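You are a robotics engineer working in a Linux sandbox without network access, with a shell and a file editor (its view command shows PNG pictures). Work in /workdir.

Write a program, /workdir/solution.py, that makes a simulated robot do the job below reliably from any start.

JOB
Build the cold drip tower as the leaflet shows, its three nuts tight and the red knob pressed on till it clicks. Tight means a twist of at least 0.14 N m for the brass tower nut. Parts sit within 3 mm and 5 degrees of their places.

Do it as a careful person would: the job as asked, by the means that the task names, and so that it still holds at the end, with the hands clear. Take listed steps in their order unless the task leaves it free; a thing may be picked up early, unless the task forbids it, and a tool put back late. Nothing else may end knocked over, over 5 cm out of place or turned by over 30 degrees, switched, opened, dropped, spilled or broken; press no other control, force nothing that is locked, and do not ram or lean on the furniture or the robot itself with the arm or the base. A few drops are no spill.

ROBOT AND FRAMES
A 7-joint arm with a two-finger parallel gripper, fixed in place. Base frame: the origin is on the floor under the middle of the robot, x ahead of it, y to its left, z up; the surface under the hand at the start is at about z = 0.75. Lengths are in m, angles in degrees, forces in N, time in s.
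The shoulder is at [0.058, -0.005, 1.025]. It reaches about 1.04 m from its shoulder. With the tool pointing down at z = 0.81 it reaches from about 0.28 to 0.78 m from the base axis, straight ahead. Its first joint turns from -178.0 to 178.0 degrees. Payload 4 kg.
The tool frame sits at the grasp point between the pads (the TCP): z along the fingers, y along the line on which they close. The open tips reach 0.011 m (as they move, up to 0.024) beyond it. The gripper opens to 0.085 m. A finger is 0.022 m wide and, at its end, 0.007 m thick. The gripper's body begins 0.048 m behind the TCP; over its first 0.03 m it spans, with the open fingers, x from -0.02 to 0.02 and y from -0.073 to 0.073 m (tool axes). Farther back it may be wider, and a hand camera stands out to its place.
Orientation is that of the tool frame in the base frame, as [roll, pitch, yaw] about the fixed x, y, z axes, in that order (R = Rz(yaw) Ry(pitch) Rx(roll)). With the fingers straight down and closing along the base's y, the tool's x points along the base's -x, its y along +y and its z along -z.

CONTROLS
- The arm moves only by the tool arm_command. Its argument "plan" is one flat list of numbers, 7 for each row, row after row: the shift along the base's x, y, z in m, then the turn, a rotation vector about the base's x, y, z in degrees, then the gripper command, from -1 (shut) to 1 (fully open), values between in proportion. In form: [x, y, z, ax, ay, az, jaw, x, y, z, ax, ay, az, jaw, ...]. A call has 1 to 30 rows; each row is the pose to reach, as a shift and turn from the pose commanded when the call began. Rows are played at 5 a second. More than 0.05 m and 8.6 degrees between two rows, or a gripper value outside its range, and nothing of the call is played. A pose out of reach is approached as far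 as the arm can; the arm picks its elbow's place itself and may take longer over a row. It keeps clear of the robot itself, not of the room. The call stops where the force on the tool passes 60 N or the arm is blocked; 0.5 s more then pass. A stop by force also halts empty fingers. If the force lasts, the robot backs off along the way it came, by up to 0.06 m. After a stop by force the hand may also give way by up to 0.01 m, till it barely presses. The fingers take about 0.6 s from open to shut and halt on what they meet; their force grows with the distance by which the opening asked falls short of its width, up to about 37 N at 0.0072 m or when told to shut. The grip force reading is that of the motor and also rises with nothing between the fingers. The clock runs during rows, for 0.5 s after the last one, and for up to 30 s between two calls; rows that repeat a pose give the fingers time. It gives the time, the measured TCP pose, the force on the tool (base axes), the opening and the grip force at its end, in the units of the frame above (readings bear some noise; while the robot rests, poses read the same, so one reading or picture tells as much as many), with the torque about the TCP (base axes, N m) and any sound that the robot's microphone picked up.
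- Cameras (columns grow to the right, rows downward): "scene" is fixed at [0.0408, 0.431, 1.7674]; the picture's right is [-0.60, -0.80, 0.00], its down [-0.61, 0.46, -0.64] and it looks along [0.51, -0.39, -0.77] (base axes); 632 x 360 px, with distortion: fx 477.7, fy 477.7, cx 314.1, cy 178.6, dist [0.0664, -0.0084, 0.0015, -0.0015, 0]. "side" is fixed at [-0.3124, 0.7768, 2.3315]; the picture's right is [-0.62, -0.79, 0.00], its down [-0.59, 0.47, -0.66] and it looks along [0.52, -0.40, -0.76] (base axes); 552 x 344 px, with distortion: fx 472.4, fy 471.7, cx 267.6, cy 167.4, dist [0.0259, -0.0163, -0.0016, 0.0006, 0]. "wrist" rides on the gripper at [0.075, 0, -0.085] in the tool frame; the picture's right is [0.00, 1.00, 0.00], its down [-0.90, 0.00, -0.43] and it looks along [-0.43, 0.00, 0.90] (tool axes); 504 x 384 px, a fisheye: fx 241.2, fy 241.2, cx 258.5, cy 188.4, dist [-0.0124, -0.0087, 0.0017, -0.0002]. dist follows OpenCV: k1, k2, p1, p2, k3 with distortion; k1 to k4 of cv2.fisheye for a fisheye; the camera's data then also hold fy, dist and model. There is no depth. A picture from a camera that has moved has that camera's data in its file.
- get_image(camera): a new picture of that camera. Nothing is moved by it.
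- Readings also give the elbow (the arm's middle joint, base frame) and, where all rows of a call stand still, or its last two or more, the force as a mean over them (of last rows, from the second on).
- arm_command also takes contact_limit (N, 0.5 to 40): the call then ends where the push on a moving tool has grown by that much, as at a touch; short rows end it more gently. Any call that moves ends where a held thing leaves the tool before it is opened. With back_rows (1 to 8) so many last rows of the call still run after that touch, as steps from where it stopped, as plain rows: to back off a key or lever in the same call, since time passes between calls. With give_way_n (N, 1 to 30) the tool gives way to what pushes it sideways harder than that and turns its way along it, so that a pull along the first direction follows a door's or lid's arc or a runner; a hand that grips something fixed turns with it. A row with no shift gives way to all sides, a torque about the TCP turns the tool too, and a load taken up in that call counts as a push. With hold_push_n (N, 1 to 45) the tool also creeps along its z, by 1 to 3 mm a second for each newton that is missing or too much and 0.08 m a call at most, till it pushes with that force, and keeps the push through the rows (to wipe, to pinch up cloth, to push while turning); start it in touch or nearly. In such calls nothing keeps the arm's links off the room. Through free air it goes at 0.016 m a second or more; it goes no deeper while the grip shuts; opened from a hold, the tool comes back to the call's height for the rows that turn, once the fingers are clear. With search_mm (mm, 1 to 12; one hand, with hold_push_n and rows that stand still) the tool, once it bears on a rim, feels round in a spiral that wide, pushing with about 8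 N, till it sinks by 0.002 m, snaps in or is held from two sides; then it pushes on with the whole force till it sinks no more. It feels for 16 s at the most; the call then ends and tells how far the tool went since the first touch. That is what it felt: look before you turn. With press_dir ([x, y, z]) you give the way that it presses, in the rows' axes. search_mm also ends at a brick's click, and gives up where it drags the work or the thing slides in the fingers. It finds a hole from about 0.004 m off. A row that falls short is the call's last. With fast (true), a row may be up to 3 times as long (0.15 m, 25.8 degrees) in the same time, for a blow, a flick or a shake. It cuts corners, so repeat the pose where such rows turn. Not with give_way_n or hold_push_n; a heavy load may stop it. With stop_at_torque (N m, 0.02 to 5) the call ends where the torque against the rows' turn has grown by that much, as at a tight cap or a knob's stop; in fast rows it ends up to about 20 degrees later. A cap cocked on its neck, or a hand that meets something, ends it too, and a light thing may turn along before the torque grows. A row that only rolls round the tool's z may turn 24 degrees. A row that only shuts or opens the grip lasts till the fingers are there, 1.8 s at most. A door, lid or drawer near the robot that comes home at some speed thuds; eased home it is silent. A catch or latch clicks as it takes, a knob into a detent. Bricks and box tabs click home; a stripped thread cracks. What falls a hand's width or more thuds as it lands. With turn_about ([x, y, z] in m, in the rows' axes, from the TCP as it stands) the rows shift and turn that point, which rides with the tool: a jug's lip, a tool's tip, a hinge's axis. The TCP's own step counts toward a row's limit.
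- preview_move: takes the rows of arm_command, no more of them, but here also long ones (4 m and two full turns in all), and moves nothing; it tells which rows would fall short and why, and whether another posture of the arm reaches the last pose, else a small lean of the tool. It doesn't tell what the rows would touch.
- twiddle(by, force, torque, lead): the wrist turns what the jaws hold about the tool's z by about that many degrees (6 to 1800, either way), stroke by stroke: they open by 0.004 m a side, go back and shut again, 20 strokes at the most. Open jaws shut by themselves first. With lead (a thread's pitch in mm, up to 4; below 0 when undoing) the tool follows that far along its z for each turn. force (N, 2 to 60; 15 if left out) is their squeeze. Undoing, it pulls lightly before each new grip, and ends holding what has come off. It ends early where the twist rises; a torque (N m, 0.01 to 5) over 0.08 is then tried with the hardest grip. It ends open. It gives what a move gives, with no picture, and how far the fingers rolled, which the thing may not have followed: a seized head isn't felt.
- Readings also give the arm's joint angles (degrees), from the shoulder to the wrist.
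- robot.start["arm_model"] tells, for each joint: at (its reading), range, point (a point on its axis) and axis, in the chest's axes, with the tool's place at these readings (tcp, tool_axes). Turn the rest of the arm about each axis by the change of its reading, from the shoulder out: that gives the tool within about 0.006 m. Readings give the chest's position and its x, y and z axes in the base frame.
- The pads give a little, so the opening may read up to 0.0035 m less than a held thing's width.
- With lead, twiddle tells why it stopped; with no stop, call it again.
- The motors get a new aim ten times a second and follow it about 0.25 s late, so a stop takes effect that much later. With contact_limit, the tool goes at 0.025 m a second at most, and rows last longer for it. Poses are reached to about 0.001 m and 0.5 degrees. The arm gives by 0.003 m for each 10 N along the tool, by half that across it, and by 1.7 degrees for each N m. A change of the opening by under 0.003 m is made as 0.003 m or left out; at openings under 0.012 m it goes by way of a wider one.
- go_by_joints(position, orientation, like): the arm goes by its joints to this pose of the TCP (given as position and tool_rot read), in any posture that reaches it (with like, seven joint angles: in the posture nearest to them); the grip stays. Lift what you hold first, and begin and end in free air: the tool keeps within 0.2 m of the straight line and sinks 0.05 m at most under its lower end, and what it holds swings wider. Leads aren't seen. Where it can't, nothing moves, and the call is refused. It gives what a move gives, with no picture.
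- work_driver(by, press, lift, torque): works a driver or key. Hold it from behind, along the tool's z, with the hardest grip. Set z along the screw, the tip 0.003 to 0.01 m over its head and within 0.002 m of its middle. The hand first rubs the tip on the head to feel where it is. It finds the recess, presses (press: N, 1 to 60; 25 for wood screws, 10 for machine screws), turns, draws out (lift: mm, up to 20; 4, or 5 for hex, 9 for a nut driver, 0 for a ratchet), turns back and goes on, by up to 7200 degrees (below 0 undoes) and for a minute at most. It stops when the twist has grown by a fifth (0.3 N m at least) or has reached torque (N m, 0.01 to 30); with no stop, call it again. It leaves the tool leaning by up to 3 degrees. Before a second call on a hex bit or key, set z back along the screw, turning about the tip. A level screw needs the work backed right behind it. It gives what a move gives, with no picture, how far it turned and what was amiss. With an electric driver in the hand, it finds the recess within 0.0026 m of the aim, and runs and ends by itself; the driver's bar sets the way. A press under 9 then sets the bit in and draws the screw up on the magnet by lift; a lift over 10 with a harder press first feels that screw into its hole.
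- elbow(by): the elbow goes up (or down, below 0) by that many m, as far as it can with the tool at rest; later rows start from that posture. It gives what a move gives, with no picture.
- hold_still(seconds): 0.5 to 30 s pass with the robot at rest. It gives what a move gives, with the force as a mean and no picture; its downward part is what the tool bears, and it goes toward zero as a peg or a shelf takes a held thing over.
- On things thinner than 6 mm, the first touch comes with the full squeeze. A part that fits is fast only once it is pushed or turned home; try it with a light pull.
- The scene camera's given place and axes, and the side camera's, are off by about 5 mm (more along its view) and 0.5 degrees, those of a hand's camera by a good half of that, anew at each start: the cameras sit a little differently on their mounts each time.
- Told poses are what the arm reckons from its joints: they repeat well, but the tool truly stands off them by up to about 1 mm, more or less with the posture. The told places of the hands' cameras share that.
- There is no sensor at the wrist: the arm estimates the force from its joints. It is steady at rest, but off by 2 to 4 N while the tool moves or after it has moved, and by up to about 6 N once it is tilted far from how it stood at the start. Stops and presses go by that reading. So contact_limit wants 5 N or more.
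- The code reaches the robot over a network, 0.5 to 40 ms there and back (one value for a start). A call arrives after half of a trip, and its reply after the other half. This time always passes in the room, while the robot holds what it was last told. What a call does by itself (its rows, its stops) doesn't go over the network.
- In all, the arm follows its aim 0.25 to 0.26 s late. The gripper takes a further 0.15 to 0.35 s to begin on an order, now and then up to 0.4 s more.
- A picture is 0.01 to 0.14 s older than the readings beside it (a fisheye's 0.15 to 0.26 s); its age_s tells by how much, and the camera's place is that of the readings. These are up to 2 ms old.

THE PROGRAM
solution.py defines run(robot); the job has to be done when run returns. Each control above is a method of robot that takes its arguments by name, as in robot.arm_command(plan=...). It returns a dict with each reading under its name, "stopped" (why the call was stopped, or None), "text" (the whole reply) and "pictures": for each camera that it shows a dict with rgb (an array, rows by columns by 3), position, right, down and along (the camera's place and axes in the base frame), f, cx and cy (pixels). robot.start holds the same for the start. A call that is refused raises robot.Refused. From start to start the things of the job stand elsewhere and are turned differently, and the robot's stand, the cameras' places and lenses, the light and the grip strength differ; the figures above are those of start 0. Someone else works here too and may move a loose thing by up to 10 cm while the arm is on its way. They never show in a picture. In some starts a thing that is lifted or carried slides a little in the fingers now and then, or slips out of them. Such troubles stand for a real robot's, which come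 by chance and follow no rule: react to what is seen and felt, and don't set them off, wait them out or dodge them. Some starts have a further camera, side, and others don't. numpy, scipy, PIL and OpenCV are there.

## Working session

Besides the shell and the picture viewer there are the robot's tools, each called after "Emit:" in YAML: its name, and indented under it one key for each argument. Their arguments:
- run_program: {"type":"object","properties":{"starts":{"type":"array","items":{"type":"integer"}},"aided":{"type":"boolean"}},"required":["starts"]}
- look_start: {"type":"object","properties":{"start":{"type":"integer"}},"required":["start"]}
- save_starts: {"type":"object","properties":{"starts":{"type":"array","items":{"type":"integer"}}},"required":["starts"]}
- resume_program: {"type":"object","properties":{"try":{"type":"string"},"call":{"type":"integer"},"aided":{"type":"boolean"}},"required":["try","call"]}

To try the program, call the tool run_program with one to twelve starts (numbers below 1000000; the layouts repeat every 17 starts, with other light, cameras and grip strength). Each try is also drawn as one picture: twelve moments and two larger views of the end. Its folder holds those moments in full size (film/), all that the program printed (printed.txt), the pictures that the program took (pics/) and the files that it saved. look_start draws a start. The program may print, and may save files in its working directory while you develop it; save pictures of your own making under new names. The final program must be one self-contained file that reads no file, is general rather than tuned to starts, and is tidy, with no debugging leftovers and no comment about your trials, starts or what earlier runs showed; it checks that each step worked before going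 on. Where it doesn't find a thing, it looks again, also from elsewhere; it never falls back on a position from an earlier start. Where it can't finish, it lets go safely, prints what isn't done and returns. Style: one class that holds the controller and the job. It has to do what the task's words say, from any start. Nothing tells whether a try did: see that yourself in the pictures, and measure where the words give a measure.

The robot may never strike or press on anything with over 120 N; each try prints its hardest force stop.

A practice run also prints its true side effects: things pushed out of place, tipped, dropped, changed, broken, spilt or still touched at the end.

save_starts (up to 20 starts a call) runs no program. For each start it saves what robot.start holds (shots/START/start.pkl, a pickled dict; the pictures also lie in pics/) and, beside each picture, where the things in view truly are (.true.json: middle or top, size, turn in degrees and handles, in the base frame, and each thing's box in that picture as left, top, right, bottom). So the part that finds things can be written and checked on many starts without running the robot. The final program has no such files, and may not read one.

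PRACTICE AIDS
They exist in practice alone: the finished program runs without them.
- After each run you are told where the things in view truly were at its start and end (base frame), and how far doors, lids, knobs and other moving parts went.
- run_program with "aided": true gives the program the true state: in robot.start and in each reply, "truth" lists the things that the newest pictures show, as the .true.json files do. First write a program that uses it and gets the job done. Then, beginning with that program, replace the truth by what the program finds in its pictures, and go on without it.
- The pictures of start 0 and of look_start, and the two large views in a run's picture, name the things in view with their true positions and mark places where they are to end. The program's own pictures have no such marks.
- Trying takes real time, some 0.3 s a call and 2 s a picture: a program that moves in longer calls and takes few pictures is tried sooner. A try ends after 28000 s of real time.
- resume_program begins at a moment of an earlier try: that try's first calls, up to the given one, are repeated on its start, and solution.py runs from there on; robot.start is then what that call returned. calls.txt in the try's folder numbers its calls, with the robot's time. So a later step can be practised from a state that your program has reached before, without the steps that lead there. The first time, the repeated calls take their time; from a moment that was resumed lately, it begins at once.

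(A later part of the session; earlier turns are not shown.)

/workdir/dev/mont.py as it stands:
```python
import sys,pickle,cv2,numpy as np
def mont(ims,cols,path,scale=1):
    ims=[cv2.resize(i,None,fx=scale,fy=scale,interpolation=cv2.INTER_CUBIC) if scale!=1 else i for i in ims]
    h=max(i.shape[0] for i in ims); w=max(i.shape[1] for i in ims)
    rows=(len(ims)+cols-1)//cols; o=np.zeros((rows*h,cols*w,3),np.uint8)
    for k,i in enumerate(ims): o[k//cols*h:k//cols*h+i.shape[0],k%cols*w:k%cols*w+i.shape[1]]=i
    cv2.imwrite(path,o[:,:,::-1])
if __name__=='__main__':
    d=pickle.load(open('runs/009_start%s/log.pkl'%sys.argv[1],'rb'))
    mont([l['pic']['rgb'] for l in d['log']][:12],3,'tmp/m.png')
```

```bash
cd /workdir && cat src/30_eye.py src/40_plan.py
```

```text
    # ------------------------------------------------------------------ seeing

    def look(self):
        """A wrist picture with its camera; its mask is 0 on the hand, 1 on its load and 2 elsewhere."""
        self.rest()
        picture = self.robot.get_image(camera="wrist")["pictures"]["wrist"]
        axes = Rotation.from_matrix(np.array([picture[key] for key in ("right", "down", "along")]).T).as_matrix()
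        view = remounted(Record(
            image=cv2.GaussianBlur(np.asarray(picture["rgb"], np.float32), (0, 0), 0.6), R=axes,
            eye=np.array(picture["position"]), f=np.array([picture["f"], picture["fy"]]),
            centre=np.array([picture["cx"], picture["cy"]]), dist=list(picture["dist"])), self.mount)
        view.mask = np.zeros(view.image.shape[:2], np.uint8)
        cv2.circle(view.mask, view.centre.astype(int).tolist(), int(1.02 * view.f[0]), 2, -1)
        for value, spheres in ((1, self.load_shape()), (0, hand_shape(self.width))):
            rays = spheres[:, :3] @ self.R.T + self.p - view.eye
            ahead = rays @ view.R[:, 2] > 0.02
            sizes = spheres[:, 3] / np.linalg.norm(rays, axis=1) * view.f[0] + 3
            for pixel, size in zip(project(view, view.eye + rays)[ahead], sizes[ahead]):
                cv2.circle(view.mask, pixel.round().astype(int).tolist(), int(size), value, -1)
        view.mask[:3] = 0
        view.field = edge_field(view.image, view.mask > 0)
        return view

    def in_sight(self, view, points, pixels, group):
        """Which points of a group are hidden neither by the hand nor by anything opaque."""
        if group[0] is self.held:
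            return lookup(view.mask, pixels[None], cv2.INTER_NEAREST)[0] > 0
        columns = np.vstack([np.zeros((0, 4))] + [
            columns_of(thing) for thing in self.things if not thing.kind.glass and thing is not self.held])
        rays, offsets = (view.eye - points)[:, None], columns[:, :2] - points[:, None, :2]
        below_top = (columns[:, 3] - 2.5 * MM - points[:, 2:]) / np.maximum(rays[..., 2], MM)
        nearest = np.minimum(np.maximum((offsets * rays[..., :2]).sum(2) / (span(rays) ** 2 + 1e-9), 0), below_top)
        hidden = (below_top > 0) & (span(offsets - nearest[..., None] * rays[..., :2]) < columns[:, 2] - 1.5 * MM)
        return (lookup(view.mask, pixels[None], cv2.INTER_NEAREST)[0] == 2) & ~hidden.any(1)

    def agreement(self, group, views, motions=np.zeros((1, 6))):
        """How well the group's outline, after each motion, runs along edges in the views: 1 at best."""
        outline, total, count = joint_outline(group), 0, 0
        for view in views:
            points, pixels, _, facing = trace(view, outline, group[0].p[None], np.eye(3)[None])
            seen = facing[0] & self.in_sight(view, points[0], pixels[0], group)
            if np.any(np.abs(motions).max(0) > [0.02, 0.02, 0.02, 30, 30, 30]):
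                seen[:] = True
            if seen.any():
                _, pixels, normals, facing = trace(view, outline[seen], group[0].p + motions[:, :3], turn(motions[:, 3:]))
                facing &= lookup(view.mask, pixels, cv2.INTER_NEAREST) > (group[0] is not self.held)
                (cos, sin), (u, v) = np.moveaxis(lookup(view.field, pixels), 2, 0), np.moveaxis(normals, 2, 0)
                total, count = total + (facing * (cos * (u * u - v * v) + sin * 2 * u * v)).sum(1), count + facing.sum(1)
        return np.zeros(len(motions)) + total / (count + 6)

    def search(self, group, views, *ranges):
        """Moves the group to the best place on a grid; each range is a largest motion and a number of steps."""
        shares = np.array(list(itertools.product(*[np.arange(-steps, steps + 1) / steps for _, steps in ranges])))
        motions = shares @ np.array([motion for motion, _ in ranges])
        merit = self.agreement(group, views, motions) - 0.02 * np.linalg.norm(shares, axis=1)
        displace(group, motions[merit.argmax()])

    def fit(self, groups, views, freedom, reaches=(2.5, 1.5, 1.25), calibrate=False):
        """Moves each group till its outline lies on the edges in the views; can also move the camera's mount.

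        The rows of freedom are the motions that a group may have, each as large as is likely."""
        n, trials = len(freedom), np.vstack([np.zeros(6), freedom / 100])
        moved = np.zeros(n * len(groups) + 6)
        for reach in reaches:
            slopes, gaps, weights = [np.zeros((0, len(moved)))], [[]], [[]]
            for (i, group), view in itertools.product(enumerate(groups), views):
                poses = group[0].p + trials[:, :3], turn(trials[:, 3:])
                points, pixels, normals, facing = trace(view, joint_outline(group), *poses)
                seen = facing[0] & self.in_sight(view, points[0], pixels[0], group)
                if not seen.any():
                    continue
                points, pixels, normals = points[0, seen], pixels[:, seen], normals[0, seen]
                slope = np.zeros((len(points), len(moved)))
                slope[:, n * i:n * i + n] = 100 * ((pixels[1:] - pixels[0]) * normals).sum(2).T
                for k, change in enumerate(MOUNT_DOUBT / 100 if calibrate else ()):
                    slope[:, k - 6] = 100 * ((project(remounted(view, change), points) - pixels[0]) * normals).sum(1)
                gap, weight = nearest_edges(view, pixels[0], normals, reach)
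                slopes.append(slope), gaps.append(gap), weights.append(weight)
            J, gap, weight, step = np.vstack(slopes), np.hstack(gaps), np.hstack(weights), 0 * moved
            for _ in range(6):
                trusted = J.T * weight / (1 + ((gap - J @ step) / (0.3 * reach)) ** 2)
                step = np.linalg.solve(trusted @ J + np.eye(len(moved)), trusted @ gap - moved)
            moved += step
            for i, group in enumerate(groups):
                displace(group, step[n * i:n * i + n] @ freedom)
            if calibrate:
                self.mount = self.mount + step[-6:] @ MOUNT_DOUBT
                views[:] = [remounted(view, step[-6:] @ MOUNT_DOUBT) for view in views]

    def from_above(self, views, z):
        """Each view redrawn on the map at this height: the map's window, the picture, and where it is valid."""
        for view in views:
            column, row = ((view.eye - MAP[0, 0])[:2] / CELL).astype(int)
            half = int(1.35 * (view.eye[2] - z) / CELL)
            window = np.s_[max(row - half, 0):row + half, max(column - half, 0):column + half]
            pixels = project(view, MAP[window] + UP * z)
            mask = cv2.erode(lookup(view.mask, pixels, cv2.INTER_NEAREST), np.ones((3, 3)))
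            slant = span(MAP[window] - view.eye) / (view.eye[2] - z)
            yield window, lookup(view.image, pixels), np.float32((mask == 2) * np.clip(1.4 - slant, 0, 1))

    def ring_map(self, kind, views, levels):
        """For each cell of the map, how well the kind's circles would run along edges if it stood there."""
        total = 0
        for radius, height in kind.rings:
            z = round((kind.stands_at + height) / (3 * MM)) * 3 * MM
            if z not in levels:
                sums = np.zeros((*MAP.shape[:2], 3), np.float32)
                for window, image, weight in self.from_above(views, z):
                    sums[window] += np.dstack([edge_field(image, weight > 0) * weight[..., None], weight])
                levels[z] = sums[..., :2] / (sums[..., 2:] + 0.3)
            y, x = np.mgrid[-45:46, -45:46]
            band, angle = np.exp(-((np.hypot(x, y) - radius / CELL) / 0.8) ** 2), 2 * np.arctan2(y, x)
            for k, wave in enumerate((np.cos(angle), np.sin(angle))):
                total = total + cv2.filter2D(levels[z][..., k], -1, band * wave / band.sum())
        return total / len(kind.rings)

    def rack_map(self, kind, views):
        """Like ring_map, by the whole outline and only round the rack, for a part too thin to show a ring."""
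        merit, marks = np.zeros(MAP.shape[:2], np.float32), [self.rack] if self.rack else self.loose(PILLAR)
        if marks:
            middle = at_height(np.mean([thing.p for thing in marks], 0), 0)
            cells, near = span(MAP - middle) < 0.17, sorted(views, key=lambda view: span(view.eye - middle))[:8]
            thing = Record(kind=kind, p=middle + UP * kind.stands_at, R=np.eye(3))
            merit[cells] = self.agreement([thing], near, np.hstack([MAP[cells] - middle, 0 * MAP[cells]]))
        return merit

    def tint(self, thing, views):
        """Brightness, redness and yellowness of a thing's face, as logarithms against the table round it."""
        face = thing.p + thing.kind.face[:, :3] @ thing.R.T
        around = at_height(thing.p, TABLE) + (thing.kind.radius + 0.012) * level(np.arange(0, 360, 10))
        tints = []
        for view in views:
            shades = []
            for points in (face, around):
                pixels = project(view, points)
                seen = self.in_sight(view, points, pixels, [thing])
                if seen.mean() > 0.5:
                    shades.append(np.median(np.log(lookup(view.image, pixels[None])[0, seen] + 12) @ OPPONENTS, 0))
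            if len(shades) == 2 and span(thing.p - view.eye) < view.eye[2] - TABLE:
                tints.append(shades[0] - shades[1])
        without_glare = sorted(tints, key=lambda tint: tint[0])[:len(tints) // 2 + 1]
        return np.median(without_glare, 0) if tints else np.zeros(3)

    def map_table(self, views):
        """Finds the bare table by its colour, and from it the top's extent and the room that the arm has."""
        layers = [(window, np.log(cv2.blur(image, (3, 3)) + 12) @ np.float32([[-1, 1], [2, -1], [-1, 0]]), weight)
                  for window, image, weight in self.from_above(views, TABLE)]
        near_base = span(MAP - self.base.p) < 0.25
        usual = np.median(np.vstack([hues[near_base[window] & (weight > 0.3)] for window, hues, weight in layers]), 0)
        votes = np.zeros(MAP.shape[:2])
        for window, hues, weight in layers:
            green, red = np.moveaxis(hues - usual, 2, 0)
            votes[window] += weight * np.where((green > -0.1) & (red < 0.22), 1, -0.6)
        self.bare = cv2.medianBlur(np.uint8(votes > 0), 5)
        self.paint(self.bare, self.columns(), 0.012)
        outlines, _ = cv2.findContours(cv2.morphologyEx(self.bare, cv2.MORPH_OPEN, np.ones((7, 7))), cv2.RETR_EXTERNAL,
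                                       cv2.CHAIN_APPROX_SIMPLE)
        top = cv2.drawContours(0 * self.bare, [max(outlines, key=cv2.contourArea)], 0, 1, -1)
        self.top = cv2.morphologyEx(top, cv2.MORPH_CLOSE, cv2.getStructuringElement(cv2.MORPH_ELLIPSE, (61, 61)))
        ways, distances = level(np.arange(0, 360, 0.25)), np.arange(0.2, 1.3, CELL)
        on_top = lookup(self.top, cell_of(self.shoulder + ways[:, None] * distances[:, None]), cv2.INTER_NEAREST) > 0
        beyond = np.maximum.accumulate(on_top, 1) & ~on_top & (distances > ARM_ROOM)
        ends = np.where(beyond.any(1), distances[beyond.argmax(1)], ARM_ROOM)
        room = cv2.fillPoly(0 * top, [cell_of(self.shoulder + ways * ends[:, None]).round().astype(np.int32)], 1)
        self.room = cv2.distanceTransform(room, cv2.DIST_L2, 5) * CELL

    @staticmethod
    def paint(cells, columns, margin, value=1):
        for x, y, radius, _ in columns:
            cv2.circle(cells, cell_of(np.array([x, y])).round().astype(int).tolist(), int((radius + margin) / CELL), value, -1)

    def candidates(self, kind, views, levels, count):
        """The places where a part of this kind most likely stands, each fitted to the views."""
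        merit = self.rack_map(kind, views) if kind is NEEDLE else self.ring_map(kind, views, levels)
        merit *= 1 if kind is BASE else self.top
        self.paint(merit, self.columns(), 0.7 * kind.solids[0, 2], -1)
        found = []
        for _ in range(count):
            spot = MAP[np.unravel_index(merit.argmax(), merit.shape)]
            self.paint(merit, [(*spot[:2], 0, 0)], max(kind.radius, 0.02), -1)
            thing = Record(kind=kind, p=spot + UP * kind.stands_at, R=np.eye(3))
            near = sorted(views, key=lambda view: span(view.eye - spot))[:8]
            if kind.three_armed:
                self.search([thing], near, ([0, 0, 0, 0, 0, 60], 60))
            self.fit([[thing]], near, ON_TABLE)
            thing.edges, thing.tint = self.agreement([thing], near)[0], self.tint(thing, near)
            found.append(thing)
        return found

    # ------------------------------------------------------------------ choosing grips

    def loose(self, part):
        return [thing for thing in self.things if thing.kind is part and not thing.placed]

    def tower(self):
        return [thing for thing in self.things if thing.placed]

    def seat_of(self, task):
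        """Where the task's part is to end, as the tower stands now."""
        support = [thing for thing in self.tower() if thing.kind is task.on][-1]
        p = support.p if task.rod is None else self.base.p + self.base.R @ self.rods[task.rod]
        return Record(p=at_height(p, task.seat), R=self.base.R)

    def rise_over_tower(self, task):
        """How high over its seat a part is clear of the tower."""
        return max(ROD_TOP, self.columns()[:, 3].max()) + 0.01 - task.seat

    def stations(self, part, place, grips, rise, spare, skip):
        """For each grip, the best turn of the hand about a part at this place that comes straight down from rise."""
        turns = place.R @ turn(np.outer(THIRDS if part.three_armed else np.arange(0, 360, 5.0), UP))
        p = np.vstack([place.p + turns @ grip.p for grip in grips])
        R = np.vstack([turns @ grip.R for grip in grips])
        low, usable = self.inverse(p, R)
        high = low
        for share in (0.5, 1):
            high, good = self.inverse(p + UP * rise * share, R, high)
            usable &= good
        gap = np.where(usable, 0.012, -1.0)
        for width in (min(part.width + spare, FULL_WIDTH), part.width):
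            open_ = gap > -0.005
            if open_.any():
                gap[open_] = np.minimum(gap[open_], self.clearance(low[open_], hand_shape(width), self.columns(skip), True))
        sideways = np.abs(wrap(bearing(R[:, :, 1]) + 90 - bearing(p - self.shoulder)))
        merit = gap - 0.02 * MM * sideways - 0.01 * np.maximum(np.radians(30) - high[:, 3], 0)
        best = merit.reshape(len(grips), -1).argmax(1) + len(turns) * np.arange(len(grips))
        return [Record(p=p[i], R=R[i], q=high[i], rise=rise, gap=gap[i], merit=merit[i], grip=grip)
                for i, grip in zip(best, grips)]

    def pick_stations(self, thing, grips):
        rise = 0.055 if thing.kind.stands_at > TABLE else thing.kind.height - thing.kind.grip_height + 0.04
        return self.stations(thing.kind, thing, grips, rise, PICK_SPARE, [thing])

    def choose(self, things, grips, goal, rise):
        """The thing and the hand's station over it that leave most room both there and at the goal, or None."""
        ends = self.stations(things[0].kind, goal, grips, rise, PLACE_SPARE, things if len(things) == 1 else ())
        ends = [end for end in ends if end.gap > LEAST_GAP]
        choices = [(min(start.merit, end.merit) + 0.2 * (start.merit + end.merit) - end.grip.cost, thing, start)
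                   for thing in (things if ends else ())
                   for start, end in zip(self.pick_stations(thing, [end.grip for end in ends]), ends)
                   if start.gap > LEAST_GAP]
        return max(choices, key=lambda choice: choice[0])[1:] if choices else None
```

```bash
cd /workdir && cat dev/v.py dev/t4.py dev/t5.py dev/t7.py; ls exp; cat exp/common.py; ls runs | tail -30
```

```text
import sys,pickle,glob,os,time
sys.path.insert(0,'/workdir/dev')
from mont import mont
exec(compile(''.join(open(f).read() for f in sorted(glob.glob('/workdir/src/*.py'))).replace('"name": name,','"name": name, "pieces": outline,'),'src','exec'))
np.set_printoptions(suppress=True,linewidth=200,precision=2)
M0=np.r_[np.array([2.29,1.63,-9.11])*1e-3,[-.24,-.06,-.08]]
START=pickle.load(open('/workdir/shots/0/start.pkl','rb'))
class Fake:
    start=START
    def hold_still(s,**k): return s.now
    def get_image(s,**k): return {'pictures':{'wrist':s.pic}}
def builder(m=np.zeros(6)):
    b=TowerBuilder(Fake()); b.mount=np.array(m); return b
def see(b,l):
    b.robot.now={'position':l['position'],'tool_rot':l['tool_rot'],'opening':l['opening'],'joint angles':l['q']}; b.robot.pic=l['pic']; v=TowerBuilder.look(b); v.tag=l['tag']; v.rgb=l['pic']['rgb']; return v
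def L(r):
    d=pickle.load(open('/workdir/runs/%s/log.pkl'%r,'rb')); return d['log'] if isinstance(d,dict) else d
SETS=['009_start%d'%i for i in range(9)]+['021_start%d'%i for i in (0,17,9,10,11,12,13,14,15,16)]
NAMES={'tower base':BASE,'wooden pillar':PILLAR,'ring shelf':SHELF,'banded carafe':CARAFE,'carafe funnel':FUNNEL,'amber grounds glass':AMBER,'steel filter':FILTER,'spreader dish':DISH,'blue water glass':BLUE,'valve needle':NEEDLE,'wooden lid':LID}
def truth(tr):
    out=[]
    for t in tr:
        if t['name'] not in NAMES: continue
        k=NAMES[t['name']]; p=np.array([*t['centre'][:2],t['foot_top_z'][0]]); yaw=t['yaw']+90
        if k is SHELF: p=p-.0155*level(yaw)
        out.append(Record(kind=k,p=p,R=turn(UP*yaw),placed=k is BASE))
    return out
def truth0(r):
    import json
    n=int(r.split('start')[1])%17
    d=json.load(open(glob.glob('/workdir/shots/%d/pics/*scene.true.json'%n)[0])); 
    return truth(d if isinstance(d,list) else d['things'])
def draw(b,v,things,s=3,col=(255,0,255)):
    im=cv2.resize(v.rgb,None,fx=s,fy=s,interpolation=cv2.INTER_CUBIC)
    for t in things:
        P,uv,n,f=trace(v,joint_outline([t]),t.p[None],np.eye(3)[None]); ok=f[0]&b.in_sight(v,P[0],uv[0],[t])
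        for x in uv[0][ok]: cv2.circle(im,tuple(int(round(c)) for c in (x+.5)*s-.5),1,col,-1)
    return im
def zoom(b,v,t,size=330,things=None,margin=1.25):
    c=t.p+t.R[:,2]*t.kind.height*.6; uv=project(v,c); r=max(t.kind.radius,t.kind.height*.45)*margin/np.linalg.norm(c-v.eye)*241
    s=size/(2*r); A=np.array([[s,0,size/2-s*uv[0]],[0,s,size/2-s*uv[1]]]); im=cv2.warpAffine(v.rgb,A,(size,size),flags=cv2.INTER_CUBIC)
    for t in things or [t]:
        P,uv,n,f=trace(v,joint_outline([t]),t.p[None],np.eye(3)[None]); ok=f[0]&b.in_sight(v,P[0],uv[0],[t])
        for x in uv[0][ok]@A[:,:2].T+A[:,2]: cv2.circle(im,tuple(int(round(c)) for c in x),1,(255,0,255),-1)
    return im
from v import *
cal=pickle.load(open('/workdir/tmp/cal.pkl','rb')); al=pickle.load(open('/workdir/tmp/cand.pkl','rb'))['all']; K={k.name:k for k in KINDS}
def things(r): return [Record(kind=K[n],p=p.copy(),R=R.copy()) for n,p,R in al[r]]
jobs=[]
for r in SETS:
    b=builder(cal[r][0]); b.things=things(r); V=[see(b,l) for l in L(r)]
    for t in b.things:
        near=[v for v in V if np.linalg.norm(v.eye-t.p-UP*t.kind.height)<.26]; far=[v for v in V if .26<np.linalg.norm(v.eye-t.p-UP*t.kind.height)<.55]
        if len(near)>2: jobs.append((b,t,near,'near'))
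        if len(far)>2: jobs.append((b,t,far,'far'))
A,B,C=L('010_start0'),L('019_start0'),L('020_start0')
for n,ls in [('carafe',A[0:2]),('funnel',A[6:8]),('pillar',B[0:2]),('pillar',B[6:8]),('pillar',B[42:44]),('pillar',B[55:57]),('amber glass',B[24:26]),('filter',B[30:32]),('dish',B[36:38]),('nut',B[68:70]),('nut',B[75:77]),('nut',B[82:84]),('blue glass',C[0:2]),('lid',C[18:20]),('knob',C[27:29]),('needle',C[9:11])]:
    b=builder(cal['021_start0'][0]); V=[see(b,l) for l in ls]; T=[t for t in things('021_start0') if t.kind.name==n]; t=min(T,key=lambda t:span(t.p-ls[1]['position'])); b.things=[t]; p0=t.p.copy()
    b.search([t],V,([.004,0,0,0,0,0],8),([0,.004,0,0,0,0],8)); b.fit([[t]],V,ON_TABLE); print(n,(t.p-p0)[:2]*1e3,b.agreement([t],V),end=' | '); jobs.append((b,t,V,'near'))
print()
res={}
for b,t,V,tag in jobs:
    b.fit([[t]],V,ON_TABLE,(1.5,1.25))
    for i,o in enumerate(t.kind.pieces):
        o=turned(o,t.R); dr=o.copy(); dz=o.copy(); dz[:,2]+=1e-4
        if o[0,9]: dr[:,9]+=1e-4*np.sign(o[:,9])
        else: dr[:,:3]+=1e-4*np.cross(o[:,3:6],UP)
        for v in V:
            P,uv,n,f=trace(v,o,t.p[None],np.eye(3)[None]); ok=f[0]&b.in_sight(v,P[0],uv[0],[t])
            if not ok.any(): continue
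            J=np.array([((trace(v,x,t.p[None],np.eye(3)[None])[1]-uv)*n).sum(2)[0,ok]*10 for x in (dr,dz)]).T; g,w=nearest_edges(v,uv[0,ok],n[0,ok],1.75)
            res.setdefault((t.kind.name,i),{}).setdefault(tag,[]).append(np.c_[J,g,w])
for (n,i),d in res.items():
    s='%s %d z%.1f'%(n,i,K[n].pieces[i][0,2]*1e3)
    for tag in ('near','far'):
        if tag not in d: continue
        a=np.vstack(d[tag]); x=np.zeros(2)
        for _ in range(10):
            W=a[:,:2].T*a[:,3]/(1+((a[:,2]-a[:,:2]@x)/.5)**2); x=np.linalg.solve(W@a[:,:2]+np.eye(2),W@a[:,2])
        s+='   %s dr %.2f dz %.2f w %.2f mad %.2f'%(tag,*x,a[:,3].mean(),np.median(np.abs(a[:,2]-a[:,:2]@x)[a[:,3]>0]))
    print(s)
from v import *
cal=pickle.load(open('/workdir/tmp/cal.pkl','rb')); al=pickle.load(open('/workdir/tmp/cand.pkl','rb'))['all']; K={k.name:k for k in KINDS}
ims=[]
for r in ('021_start0','021_start17'):
  for tags in (('inner','outer'),('inner','outer','tower'),('inner','outer','shelf'),('shelf',),('needle',),None):
    b=builder(cal[r][0]); b.things=[Record(kind=K[n],p=p.copy(),R=R.copy()) for n,p,R in al[r] if n!='needle']+[t for t in truth0(r) if t.kind is NEEDLE]; V=[see(b,l) for l in L(r) if tags is None or l['tag'] in tags]
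    b.fit([[t] for t in b.things],V,ON_TABLE,(3,2,1.5,1.25),True); print(r,tags,b.mount*[1e3,1e3,1e3,1,1,1])
  W=[v for v in V if v.tag=='shelf']; t=min(b.loose(SHELF),key=lambda t:span(t.p))
  for v in V:
    if v.tag in('shelf','needle'):
        u=t if v.tag=='shelf' else b.loose(PILLAR)[0]; G=[u] if u is t else b.loose(PILLAR); p0=[(x.p,x.R) for x in G]; b.fit([G],[v],ON_TABLE); print(v.tag,(u.p-p0[0][0])[:2]*1e3,end=' ')
        for x,(p,R) in zip(G,p0): x.p,x.R=p,R
  print()
  b.fit([[t]],W[1:2],ON_TABLE); ims.append(zoom(b,W[1],t,600,margin=1.1))
  W=[v for v in V if v.tag=='needle']; t=b.loose(NEEDLE)[0]; ims.append(zoom(b,W[3],t,600,margin=1.3))
mont(ims[:3],3,'/workdir/tmp/m.png')
from v import *
for r in (.42,.47,.52,.56,.59,.62):
  rows=[]
  for yaw in (0,15,30,45,60,90):
    b=builder(); b.room[:]=1; b.base=Record(kind=BASE,p=np.array([b.shoulder[0]+r,0,TABLE]),R=turn(UP*yaw),placed=True); b.things=[b.base]; b.now=dict(b.now); b.now['joint angles']=[0,10,0,90,0,60,0]
    b.rods=sorted(ROD_CIRCLE*level(THIRDS),key=lambda x:-span(b.base.p+b.base.R@x-b.shoulder)); row=[]
    for task in STEPS:
        g=b.seat_of(task); G=grips_for(task.kind,task.leans,task.offsets); S=b.stations(task.kind,g,G,b.rise_over_tower(task),PLACE_SPARE,()); s=max(S,key=lambda s:s.merit-s.grip.cost)
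        row.append('%3d/%3d'%(max(s.gap*1e3,-99),round(np.degrees(np.arctan2(s.R[2,0],-s.R[2,2]))))); b.things.append(Record(kind=task.kind,p=g.p,R=g.R,placed=True))
    print(r,'%2d'%yaw,' '.join(row),flush=True)
common.py
e1.py
e2.py
e3.py
e4.py
e5.py

    def room_gap(self, centres):
        return np.full(centres.shape[:-1], 1.0)

    def columns_of(self, thing):
        k = KINDS[thing.kind]; x, y, z = thing.p
        if thing.kind == 'base':
            return [(x, y, 0.08, z + 0.016), (x, y, 0.038, z + 0.021)] + [(*r[:2], 0.003, 1.004) for r in thing.p + 0.062 * level(thing.yaw + np.array([0, 120, 240]))]
        if thing.kind == 'shelf':
            return [(x, y, 0.044, z + 0.012)] + [(*r[:2], 0.014, z + 0.012) for r in thing.p + 0.06 * level(thing.yaw + np.array([0, 120, 240]))]
        if thing.kind == 'filter':
            return [(x, y, 0.0195, z + 0.005), (x, y, 0.006, z + 0.054)]
        return [(x, y, k[0], z + k[1])]

    def spheres_of(self, thing):
        out = []
        for x, y, r, top in self.columns_of(Record(kind=thing.kind, p=np.zeros(3), yaw=0)):
            b = min(r, 0.006)
            for z in np.linspace(b, max(top - b, b), int(top / 0.012) + 1):
                out += [(x + d[0], y + d[1], z, b) for d in (r - b) * level(np.arange(0, 360, 30 if r > 0.012 else 360.))]
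        return np.array(out)

    def stations(self, p, R, rise, checks):
        low, ok = self.inverse(p, R)
        q = low
        for s in (0.5, 1):
            q, good = self.inverse(p + UP * rise * s, R, q); ok &= good
        gap = np.full(len(p), -1.0)
        if ok.any():
            gap[ok] = np.min([self.clearance(low[ok], s, c) for s, c in checks], 0)
        side = np.abs(wrap(bearing(R[:, :, 1]) + 90 - bearing(p - self.shoulder)))
        score = np.minimum(gap, 0.012) - 2e-5 * side
        return score, gap, q

KINDS = dict(base=(.08,.014), carafe=(.031,.07), funnel=(.028,.017), pillar=(.009,.1), shelf=(.075,.012), amber=(.028,.062), filter=(.0195,.054), dish=(.0305,.014),
             nut=(.0105,.0145), blue=(.0315,.078), needle=(.0065,.1), lid=(.031,.016), knob=(.0094,.014), rack=(.05,.01))
NAMES = {'tower base':'base','wooden pillar':'pillar','ring shelf':'shelf','banded carafe':'carafe','carafe funnel':'funnel','amber grounds glass':'amber','steel filter':'filter','spreader dish':'dish','blue water glass':'blue','valve needle':'needle'}
import pickle, os
class Exp(TowerBuilder):
    def __init__(self, robot):
        if 'arm_model' not in robot.start:
            robot.start['arm_model'] = pickle.load(open('/workdir/shots/0/start.pkl','rb'))['arm_model']
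        super().__init__(robot); self.log = []
    def truth_things(self, truth):
        out = []
        for t in truth:
            if t['name'] not in NAMES: continue
            k = NAMES[t['name']]; p = np.array([*t['centre'][:2], t['foot_top_z'][0]]); yaw = t['yaw'] + 90
            if k == 'shelf': p = p - 0.0155 * level(yaw)
            out.append(Record(kind=k, p=p, yaw=yaw))
        return out
    def resume(self):
        self.things = self.truth_things(self.robot.get_image(camera='scene')['truth'])
        for k, p in [('knob',(.5469,.0141)),('nut',(.5725,-.2021)),('nut',(.6892,-.349)),('nut',(.4628,.0578)),('lid',(.677,-.2408))]: self.things.append(Record(kind=k,p=np.array([*p,.75]),yaw=0))
        self.base = self.get('base')[0]; self.C = self.base.p
        self.rods = sorted(self.C + 0.062 * level(self.base.yaw + np.array([0,120,240])), key=lambda r: -span(r))
    def get(self, k): return sorted([t for t in self.things if t.kind == k], key=lambda t: span(t.p))
    def free(self, k): return [t for t in self.get(k) if span(t.p - self.C) > .07]
    def snap(self, tag, kind=None):
        r = self.robot.get_image(camera='wrist')
        self.log.append(dict(tag=tag, q=self.now['joint angles'], position=self.now['position'], tool_rot=self.now['tool_rot'], opening=self.now['opening'], pic=r['pictures']['wrist'], truth=r.get('truth')))
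        pickle.dump(self.log, open('log.pkl', 'wb'))
        if kind:
            c = [t for t in r['truth'] if NAMES.get(t['name']) == kind]
            if c:
                t = min(c, key=lambda t: np.linalg.norm(t['centre'] - self.p)); print('   ', tag, t['centre'], t['foot_top_z'], 'tilt', t['tilt'], 'yaw', t['yaw'])
    def say(self, tag):
        n = self.now; print('  ', tag, 't%.0f' % n['clock'], np.round(self.p * 1e3, 1), 'F', n['ft_force'], 'w%.1f' % (n['opening'] * 1e3), 'g', n['grasp_force'], (n['stopped'] or '')[:45], n.get('sound') or '')
    def grab(self, thing, width, lean, h, depth, rise=0.06, headings=np.arange(0, 360, 10.), spare=0.02, offset=None):
        tip = tip_reach(width); h = max(h, 0.003 + depth * np.cos(np.radians(lean)) + 0.011 * np.sin(np.radians(lean)))
        R = aim(headings, lean); P = thing.p + UP * h - R[:, :, 2] * (tip - depth)
        if offset is not None: P = P + offset
        wide = min(width + spare, FULL_WIDTH)
        score, gap, q = self.stations(P, R, rise, [(hand_shape(wide), self.columns([thing] if offset is not None else ())), (hand_shape(width), self.columns([thing]))])
        i = score.argmax(); print(thing.kind, 'pick heading', headings[i], 'gap %.1f' % (gap[i] * 1e3), np.round(np.degrees(q[i])))
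        self.set_jaws(wide); self.travel(q[i]); self.settle(P[i] + UP * rise, R[i]); self.snap(thing.kind + ' hover')
        c = [t for t in self.truth_things(self.log[-1]['truth']) if t.kind == thing.kind]
        if c:
            t = min(c, key=lambda t: span(t.p - thing.p))
            if span(t.p - thing.p) > 0.004:
                print('MOVED', t.p - thing.p); thing.p = t.p; thing.yaw = t.yaw; return self.grab(thing, width, lean, h, depth, rise, headings, spare, offset)
        self.move(P[i] + UP * 0.01); self.settle(P[i], R[i]); self.snap(thing.kind + ' pre'); self.set_jaws(0); self.say('grip')
        self.held = Record(thing=thing, p=(thing.p - P[i]) @ R[i], R=R[i].T @ turn(UP * thing.yaw), wide=wide, lean=lean, heading=headings[i])
        self.shift(UP * rise); self.say('lift'); self.snap(thing.kind + ' held', thing.kind)
    def bring(self, goal, rise, headings=np.arange(0, 360, 3.), spare=0.008):
        H = self.held; R = aim(headings, H.lean); P = goal - R @ H.p
        score, gap, q = self.stations(P, R, rise, [(hand_shape(self.width), self.columns()), (hand_shape(self.width + spare), self.columns())])
        i = score.argmax(); print(H.thing.kind, 'place heading', headings[i], 'gap %.1f' % (gap[i] * 1e3), np.round(np.degrees(q[i])))
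        self.travel(q[i]); self.settle(P[i] + UP * rise, R[i]); self.snap(H.thing.kind + ' over', H.thing.kind)
        return P[i], R[i]
    def foot(self): return self.p + self.R @ self.held.p
    def let_go(self, rise, spare=0.008):
        t = self.held.thing; t.p = self.foot(); self.snap(t.kind + ' down', t.kind); self.set_jaws(self.width + spare + 0.002); self.held = None; self.shift(UP * rise); self.say('off'); self.snap(t.kind + ' done', t.kind)
    def sink(self, P, extra=0.01, limit=6):
        self.move(P + UP * 0.012, step=0.02)
        self.say('near')
        if not self.now['stopped']: self.move(P - UP * extra, step=0.002, contact_limit=limit)
        self.say('touch'); self.rest(); self.say('rest'); print('    foot', np.round(self.foot() * 1e3, 1))

    def grasps(self, kind, width, h, depth, leans, offs=(0,)):
        P, R = [], []
        for lean in leans:
            hh = max(h, 0.003 + depth * np.cos(np.radians(lean)) + 0.011 * abs(np.sin(np.radians(lean))))
            for off in offs:
                spots = [(0.033 * level(f), f + s) for f in range(38, 83, 4) for s in (90, -90)] if kind == 'shelf' else [(np.zeros(3), 0)]
                for c, heading in spots:
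                    r = aim(heading, lean); R.append(r); P.append(c + UP * hh - r @ [off, 0, tip_reach(width) - depth])
        return np.array(P), np.array(R)
    def poses(self, p, yaws, Pg, Rg):
        T = turn(np.outer(yaws, UP))
        return (p + np.einsum('sij,gj->gsi', T, Pg)).reshape(-1, 3), np.einsum('sij,gjk->gsik', T, Rg).reshape(-1, 3, 3)
    def do(self, t, goal, gyaw, width, h, depth, leans, offs=(0,), rise=.04, rise2=.05, spare=.016, ignore=()):
        Pg, Rg = self.grasps(t.kind, width, h, depth, leans, offs); G = len(Pg)
        sym = np.arange(0, 360, 120. if t.kind == 'shelf' else 6.); wide = min(width + spare, FULL_WIDTH)
        P, R = self.poses(t.p, t.yaw + sym, Pg, Rg)
        s1, g1, q1 = self.stations(P, R, rise, [(hand_shape(wide), self.columns([t])), (hand_shape(width), self.columns([t]))])
        P2, R2 = self.poses(goal, gyaw + sym, Pg, Rg); cols = self.columns([t, *ignore])
        s2, g2, q2 = self.stations(P2, R2, rise2, [(hand_shape(width + .008), cols), (hand_shape(width), cols)])
        a, b = s1.reshape(G, -1), s2.reshape(G, -1); g = (np.minimum(a.max(1), b.max(1)) + .2 * (a.max(1) + b.max(1))).argmax()
        i, j = g * len(sym) + a[g].argmax(), g * len(sym) + b[g].argmax()
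        print(t.kind, 'lean %.0f' % np.degrees(np.arctan2(Rg[g][2, 0], -Rg[g][2, 2])), 'gaps %.1f %.1f' % (g1[i] * 1e3, g2[j] * 1e3), np.degrees(q1[i]).round(), np.degrees(q2[j]).round())
        self.set_jaws(wide); self.travel(q1[i]); self.settle(P[i] + UP * rise, R[i]); self.snap(t.kind + ' hover')
        c = [u for u in self.truth_things(self.log[-1]['truth']) if u.kind == t.kind]
        if c:
            u = min(c, key=lambda u: span(u.p - t.p))
            if span(u.p - t.p) > 0.004:
                print('MOVED', u.p - t.p); t.p = u.p; t.yaw = u.yaw; return self.do(t, goal, gyaw, width, h, depth, leans, offs, rise, rise2, spare, ignore)
        self.move(P[i] + UP * 0.01); self.settle(P[i], R[i]); self.snap(t.kind + ' pre'); self.set_jaws(0); self.say('grip')
        self.held = Record(thing=t, p=-Pg[g] @ Rg[g], R=Rg[g].T)
        self.shift(UP * rise); self.snap(t.kind + ' held', t.kind)
        q, _ = self.inverse(P2[[j]] + UP * rise2, R2[[j]])
        self.travel(q[0]); self.settle(P2[j] + UP * rise2, R2[j]); self.snap(t.kind + ' over', t.kind); t.yaw = gyaw
        return P2[j], R2[j]
    def thread(self, P, top, deep=.008):
        self.move(P + UP * (top - self.foot()[2] + self.p[2] - P[2] - deep), step=0.002, contact_limit=6); self.say('enter')
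        if self.now['stopped']:
            self.play([np.zeros(6)] * 5, hold_push_n=8, search_mm=4, press_dir=[0,0,-1]); print('   ', self.now['text'].split('\n')[-1][:200]); self.say('searched'); self.snap('searched', self.held.thing.kind)
009_start0
009_start1
009_start2
009_start3
009_start4
009_start5
009_start6
009_start7
009_start8
010_start0
011_start0
012_start0
013_start0
014_start0
015_start0
016_start0
017_start0
018_start0
019_start0
020_start0
021_start0
021_start10
021_start11
021_start12
021_start13
021_start14
021_start15
021_start16
021_start17
021_start9
```

View /workdir/start0/pics/000_scene.png

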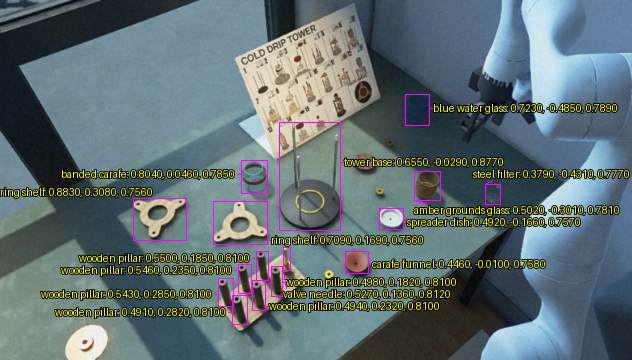

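```bash
cd /workdir && cat exp/e2.py exp/e3.py exp/e4.py exp/e5.py | cut -c1-260; cat dev/t2.py dev/t3.py dev/t6.py dev/t1.py
```

```text
def run(robot):
    e = Exp(robot); e.resume(); C = e.C
    P, R = e.do(e.free('shelf')[0], at_height(C, .866), e.base.yaw, .022, .008, .007, (-10,-5,0,5,10), rise2=.15)
    e.thread(P, 1.004); e.sink(P); e.let_go(.17)
    P, R = e.do(e.get('amber')[0], at_height(C, .866), 0, .056, .05, .012, (0,5), (0,.004), rise2=.15); e.sink(P); e.let_go(.13)
    P, R = e.do(e.get('filter')[0], at_height(C, .876), 0, .011, .05, .007, (0,5), rise2=.14, ignore=e.get('amber')); e.sink(P); e.let_go(.11)
    P, R = e.do(e.get('dish')[0], at_height(C, .926), 0, .06, .011, .007, (0,5), rise2=.09); e.sink(P); e.let_go(.09)
    for r in e.rods:
        P, R = e.do(e.free('pillar')[0], at_height(r, .878), 0, .018, .088, .014, (25,), rise=.05, rise2=.136, spare=.014)
        e.thread(P, 1.004); e.sink(P); e.let_go(.07)
    P, R = e.do(e.free('shelf')[0], at_height(C, .978), e.base.yaw, .022, .008, .007, (20,25,30), rise2=.04, rise=.02)
    e.thread(P, 1.004); e.sink(P); e.let_go(.06)
def run(robot):
    e = Exp(robot); e.resume(); C = e.C
    for r in e.rods:
        P, R = e.do(e.free('pillar')[0], at_height(r, .766), 0, .018, .088, .014, (58,), rise=.05, rise2=.248, spare=.014)
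        e.thread(P, 1.004); e.sink(P, .001); e.let_go(.17)
    P, R = e.do(e.free('shelf')[0], at_height(C, .866), e.base.yaw, .022, .008, .007, (-10,-5,0,5,10), rise2=.15)
    e.thread(P, 1.004); e.sink(P, .004); e.let_go(.17)
    P, R = e.do(e.get('amber')[0], at_height(C, .866), 0, .056, .05, .012, (0,5), (0,.004), rise2=.15); e.sink(P); e.let_go(.13)
    P, R = e.do(e.get('filter')[0], at_height(C, .876), 0, .011, .05, .007, (0,5), rise2=.14, ignore=e.get('amber')); e.sink(P); e.let_go(.11)
    P, R = e.do(e.get('dish')[0], at_height(C, .926), 0, .06, .011, .007, (0,5), rise2=.09); e.sink(P); e.let_go(.09)
    for r in e.rods:
        P, R = e.do(e.free('pillar')[0], at_height(r, .878), 0, .018, .088, .014, (25,), rise=.05, rise2=.136, spare=.014)
        e.thread(P, 1.004); e.sink(P); e.let_go(.07)
    P, R = e.do(e.free('shelf')[0], at_height(C, .978), e.base.yaw, .022, .008, .007, (20,25,30), rise2=.04, rise=.02)
    e.thread(P, 1.004); e.sink(P, .004); e.let_go(.06)
    for r in e.rods[::-1]:
        P, R = e.do(e.free('nut')[0], at_height(r, 1.0), 0, .021, .0115, .008, (0,), rise2=.014)
        e.move(P - UP * .004, step=.001, contact_limit=6); e.say('nut touch'); print(e.foot().round(4)); e.snap('nut touch')
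        for k in range(4):
            e.now = robot.twiddle(by=1800, force=20, torque=0.2, lead=1.0); e.say('twiddle'); print('TW', e.now['text'].split('\n')[-2:], e.now['moment']); e.snap('twiddled')
            if e.now['stopped']: break
        e.held.thing.p = e.foot(); e.held = None; e.jaw = 2 * (e.width + .006) / .085 - 1; e.shift(UP * .03); e.snap('nut done')
    P, R = e.do(e.get('blue')[0], at_height(C, .976), 0, .063, .064, .012, (25,30,35), rise2=.04, rise=.04); e.sink(P); e.let_go(.05); blue = e.get('blue')
    P, R = e.do(e.get('needle')[0], at_height(C, .98), 0, .005, .092, .008, (20,), rise=.05, rise2=.085, ignore=blue); e.sink(P); e.let_go(.04, .012)
    P, R = e.do(e.get('lid')[0], at_height(C, 1.046), 0, .062, .0145, .004, (15,), rise2=.045); e.thread(P, 1.078); e.sink(P); e.let_go(.05)
    P, R = e.do(e.get('knob')[0], at_height(C, 1.07), 0, .018, .0115, .008, (15,), rise2=.025, ignore=e.get('needle')); e.sink(P)
    for k in range(5): e.shift(-UP * .002); e.say('press'); print(e.now['text'].split('\n')[-1])
    e.let_go(.04)
def run(robot):
    e = Exp(robot); e.resume(); b = e.get('blue')[0]
    C = np.array([.58, -.38, .75])
    P, R = e.do(b, C, 0, .063, .064, .012, (25,30,35), rise2=.04, rise=.04); e.sink(P, .001); e.let_go(.05)
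    C = [t for t in e.truth_things(e.log[-1]['truth']) if t.kind == 'blue'][0].p
    def around(tag, z):
        for h, lean, back in ((-20, 25, .0), (-20, 55, .03), (60, 20, .0)):
            R = aim(h - 15., lean); P = at_height(C, z) - back * level(h - 15.)
            e.travel(e.inverse(P[None], R[None])[0][0]); e.snap(tag)
    around('blue look', .88)
    P, R = e.do(e.get('needle')[0], at_height(C, .754) + [.0015, 0, 0], 0, .007, .092, .008, (0,), rise=.05, rise2=.085, ignore=[b]); e.sink(P, .004); e.let_go(.04, .012)
    around('needle look', .89)
    P, R = e.do(e.get('lid')[0], at_height(C, .82), 0, .063, .0145, .004, (0,), rise2=.045); e.thread(P, .853); e.sink(P, .004); e.let_go(.05)
    around('lid look', .89)
    P, R = e.do(e.get('knob')[0], at_height(C, .853), 0, .018, .0115, .008, (0,), rise2=.015, ignore=e.get('needle')); e.sink(P, .012)
    for k in range(8):
        e.shift(-UP * .002); e.say('press'); print([k for k in e.now if k not in robot.start], e.foot().round(4))
        if 'click' in e.now['text']: print(e.now['text']); break
    e.let_go(.04); around('knob look', .9)
def run(robot):
    e = Exp(robot); e.resume(); C = e.C; az0 = bearing(C - e.shoulder)
    def view(P, R, tag):
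        q, ok = e.inverse(P[None], R[None])
        if ok[0] and e.clearance(q, hand_shape(e.width), e.columns())[0] > .015:
            e.travel(q[0]); e.rest(); e.snap(tag)
        else: print('skip', tag)
    for az in range(-105, 76, 30): view(at_height(e.shoulder + .37 * level(az), 1.08), aim(az, 25.), 'inner')
    for d in range(60, -61, -20): view(at_height(e.shoulder + .51 * level(az0 + d), 1.08), aim(az0 + d, 25.), 'outer')
    mid = e.shoulder + min(span(C - e.shoulder), .6) * level(az0)
    for h in (-150, -75, 0, 75, 150): view(at_height(mid, 1.06), aim(az0 + h, 0.), 'tower')
    if span(C - [.655, -.029, 0]) < .01:
        for k in ('carafe', 'shelf', 'needle', 'knob', 'funnel', 'dish', 'nut', 'amber', 'filter', 'lid', 'blue'):
            t = e.get(k)[0]; a = bearing(t.p - e.shoulder)
            for h, lean in ((-130, 0), (-65, 0), (0, 0), (0, 45), (65, 0), (130, 0)):
                R = aim(a + h, float(lean)); view(t.p + UP * (KINDS[k][1] + .035) - .012 * level(a + h) * (lean > 0), R, k)
from v import *
cal=pickle.load(open('/workdir/tmp/cal.pkl','rb')); out={}; ims=[]
PRO={'carafe':(-.28,.1,.03),'funnel':(-.18,.7,.48),'dish':(.5,.14,.04),'lid':(-.15,.33,.26),'amber glass':(-.25,.3,.4),'blue glass':(-.13,-.15,-.28),'filter':(.1,.09,-.05),'nut':(-.1,.28,.62),'knob':(-.15,.63,.4),'needle':(-.55,.1,.36)}
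for r in SETS:
    b=builder(cal[r][0]); V=[see(b,l) for l in L(r) if l['tag'] in('inner','outer','tower','survey')]; T=truth0(r); t0=time.time(); lv={}
    for k in KINDS:
        C=b.candidates(k,V,lv,k.count+4)
        for c in C: c.m=c.edges-(np.maximum(np.abs(c.tint-PRO[k.name])-[.2,.12,.14],0).sum()*1.5 if k.name in PRO else 0)
        C.sort(key=lambda c:-c.m); b.things+=C[:k.count]
        if k is BASE: b.base=b.things[0]; b.map_table(V)
        for i,c in enumerate(C):
            d=[(span(t.p-c.p),t.kind.name) for t in T]; d=min(d)
            out.setdefault(k.name,[]).append((r,i,c.p,c.edges,c.tint,d[1] if d[0]<.006 else '-',c.m))
    b.base=b.things[0]
    if r[:3]=='021':
        im=np.dstack([b.bare*120+b.top*100,b.bare*120+b.top*100,(b.room>0)*np.uint8(220)])
        for x,y,rad,_ in b.columns(): cv2.circle(im,(((x,y)-MAP[0,0,:2])/CELL).astype(int).tolist(),int(rad/CELL),(255,0,0),2)
        for rad in (.01,.45): cv2.circle(im,((b.shoulder-MAP[0,0])[:2]/CELL).astype(int).tolist(),int(rad/CELL),(0,200,0),2)
        ims.append(im[::-1])
    out.setdefault('all',{})[r]=[(t.kind.name,t.p,t.R) for t in b.things]
pickle.dump(out,open('/workdir/tmp/cand.pkl','wb'))
mont(ims,5,'/workdir/tmp/m.png',.5)
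for k in KINDS:
    rows=out[k.name]; tr=[x for x in rows if x[1]<k.count]; fa=[x for x in rows if x[1]>=k.count]
    print(k.name,sum(x[5]==k.name for x in tr),len(tr),'merit %.2f %.2f'%(min(x[6] for x in tr),np.median([x[6] for x in tr])),'false %.2f'%max(x[6] for x in fa),'tint',np.min([x[4] for x in tr],0),np.median([x[4] for x in tr],0),np.max([x[4] for x in tr],0))
from v import *
out=pickle.load(open('/workdir/tmp/cand.pkl','rb'))
im=np.full((4*400,4*480,3),255,np.uint8)
for n,(k,rows) in enumerate(out.items()):
    tr=[x for x in rows if x[5]==k]; fa=[x for x in rows if x[5]!=k]
    if tr: print(k,len(tr),'rank',max(x[1] for x in tr),'edge %.2f %.2f'%(min(x[3] for x in tr),np.median([x[3] for x in tr])),'false %.2f'%max(x[3] for x in fa),'tint',np.min([x[4] for x in tr],0),np.median([x[4] for x in tr],0),np.max([x[4] for x in tr],0))
    o=np.array([n%4*480+160,n//4*400+220]); cv2.putText(im,k,(o[0]-150,o[1]-200),0,.6,(0,0,0)); cv2.line(im,o-[150,0],o+[300,0],(200,)*3); cv2.line(im,o-[0,200],o+[0,170],(200,)*3)
    for x in rows:
        if x[3]>.12: cv2.circle(im,(o+x[4][1:]*[250,-150]).astype(int).tolist(),int(x[3]*14),(0,160,0) if x[5]==k else (255,0,0) if x[5]=='-' else (0,0,255),1)
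mont([im],1,'/workdir/tmp/m.png',.9)
from v import *
cal=pickle.load(open('/workdir/tmp/cal.pkl','rb')); ims=[]; V=[]
for r,m in (('021_start0',[1.49,2.01,-9.46,-.18,-.02,-.02]),('021_start17',[.03,.63,.21,-.36,-.18,.05])):
    b=builder(np.array(m)*[1e-3,1e-3,1e-3,1,1,1]); t=[t for t in truth0(r) if t.kind is NEEDLE][0]; b.things=[t]; W=[see(b,l) for l in L(r) if l['tag']=='needle']; b.fit([[t]],W,ON_TABLE); print(t.p*1e3)
    for v in W:
      if r=='021_start17':
        # side-on rectified strip: plane through the axis facing the camera
        s=unit(np.cross(UP,v.eye-t.p)); g=t.p+np.arange(-16,16,.1)[None,:,None]*MM*s+np.arange(45,-15,-.1)[:,None,None]*MM*UP
        im=lookup(v.rgb,project(v,g),cv2.INTER_CUBIC); im[50::100,:12]=(255,0,0); ims.append(im)
b=builder(np.array([1.49,2.01,-9.46,-.18,-.02,-.02])*[1e-3,1e-3,1e-3,1,1,1]); C=L('020_start0'); v=see(b,C[11]); t=Record(kind=NEEDLE,p=np.array([.527,.136,.812]),R=np.eye(3)); b.things=[t]; b.search([t],[v],([.004,0,0,0,0,0],8),([0,.004,0,0,0,0],8)); print(t.p)
s=unit(np.cross(UP,v.eye-t.p)); g=t.p+np.arange(-16,16,.1)[None,:,None]*MM*s+np.arange(45,-15,-.1)[:,None,None]*MM*UP
im=lookup(v.rgb,project(v,g),cv2.INTER_CUBIC); im[50::100,:12]=(255,0,0); ims.append(im)
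mont(ims,7,'/workdir/tmp/m.png',.7)
from v import *
out={}
for r in SETS:
    b=builder(); ls=[l for l in L(r) if l['tag'] in('inner','outer','tower','survey')]; V=[see(b,l) for l in ls]; T=truth0(r); b.things=T; P0=[t.p.copy() for t in T]; t0=time.time()
    G=[[t] for t in T if t.kind in (BASE,SHELF,FUNNEL,DISH)]
    b.fit(G,V,ON_TABLE,(6,4,3,2),True); m1=b.mount.copy()
    b.fit([[t] for t in T],V,ON_TABLE,(2,1.5,1.25),True)
    e=np.array([t.p-p for t,p in zip(T,P0)])[:,:2]*1e3
    print(r,(m1*[1e3,1e3,1e3,1,1,1]),(b.mount*[1e3,1e3,1e3,1,1,1]),'err',np.abs(e).mean(0),'%.0fs'%(time.time()-t0),np.array([b.agreement([t],V)[0] for t in T if t.kind is not PILLAR]))
    out[r]=(b.mount,[(t.kind.name,t.p,t.R) for t in T])
pickle.dump(out,open('/workdir/tmp/cal.pkl','wb'))
```

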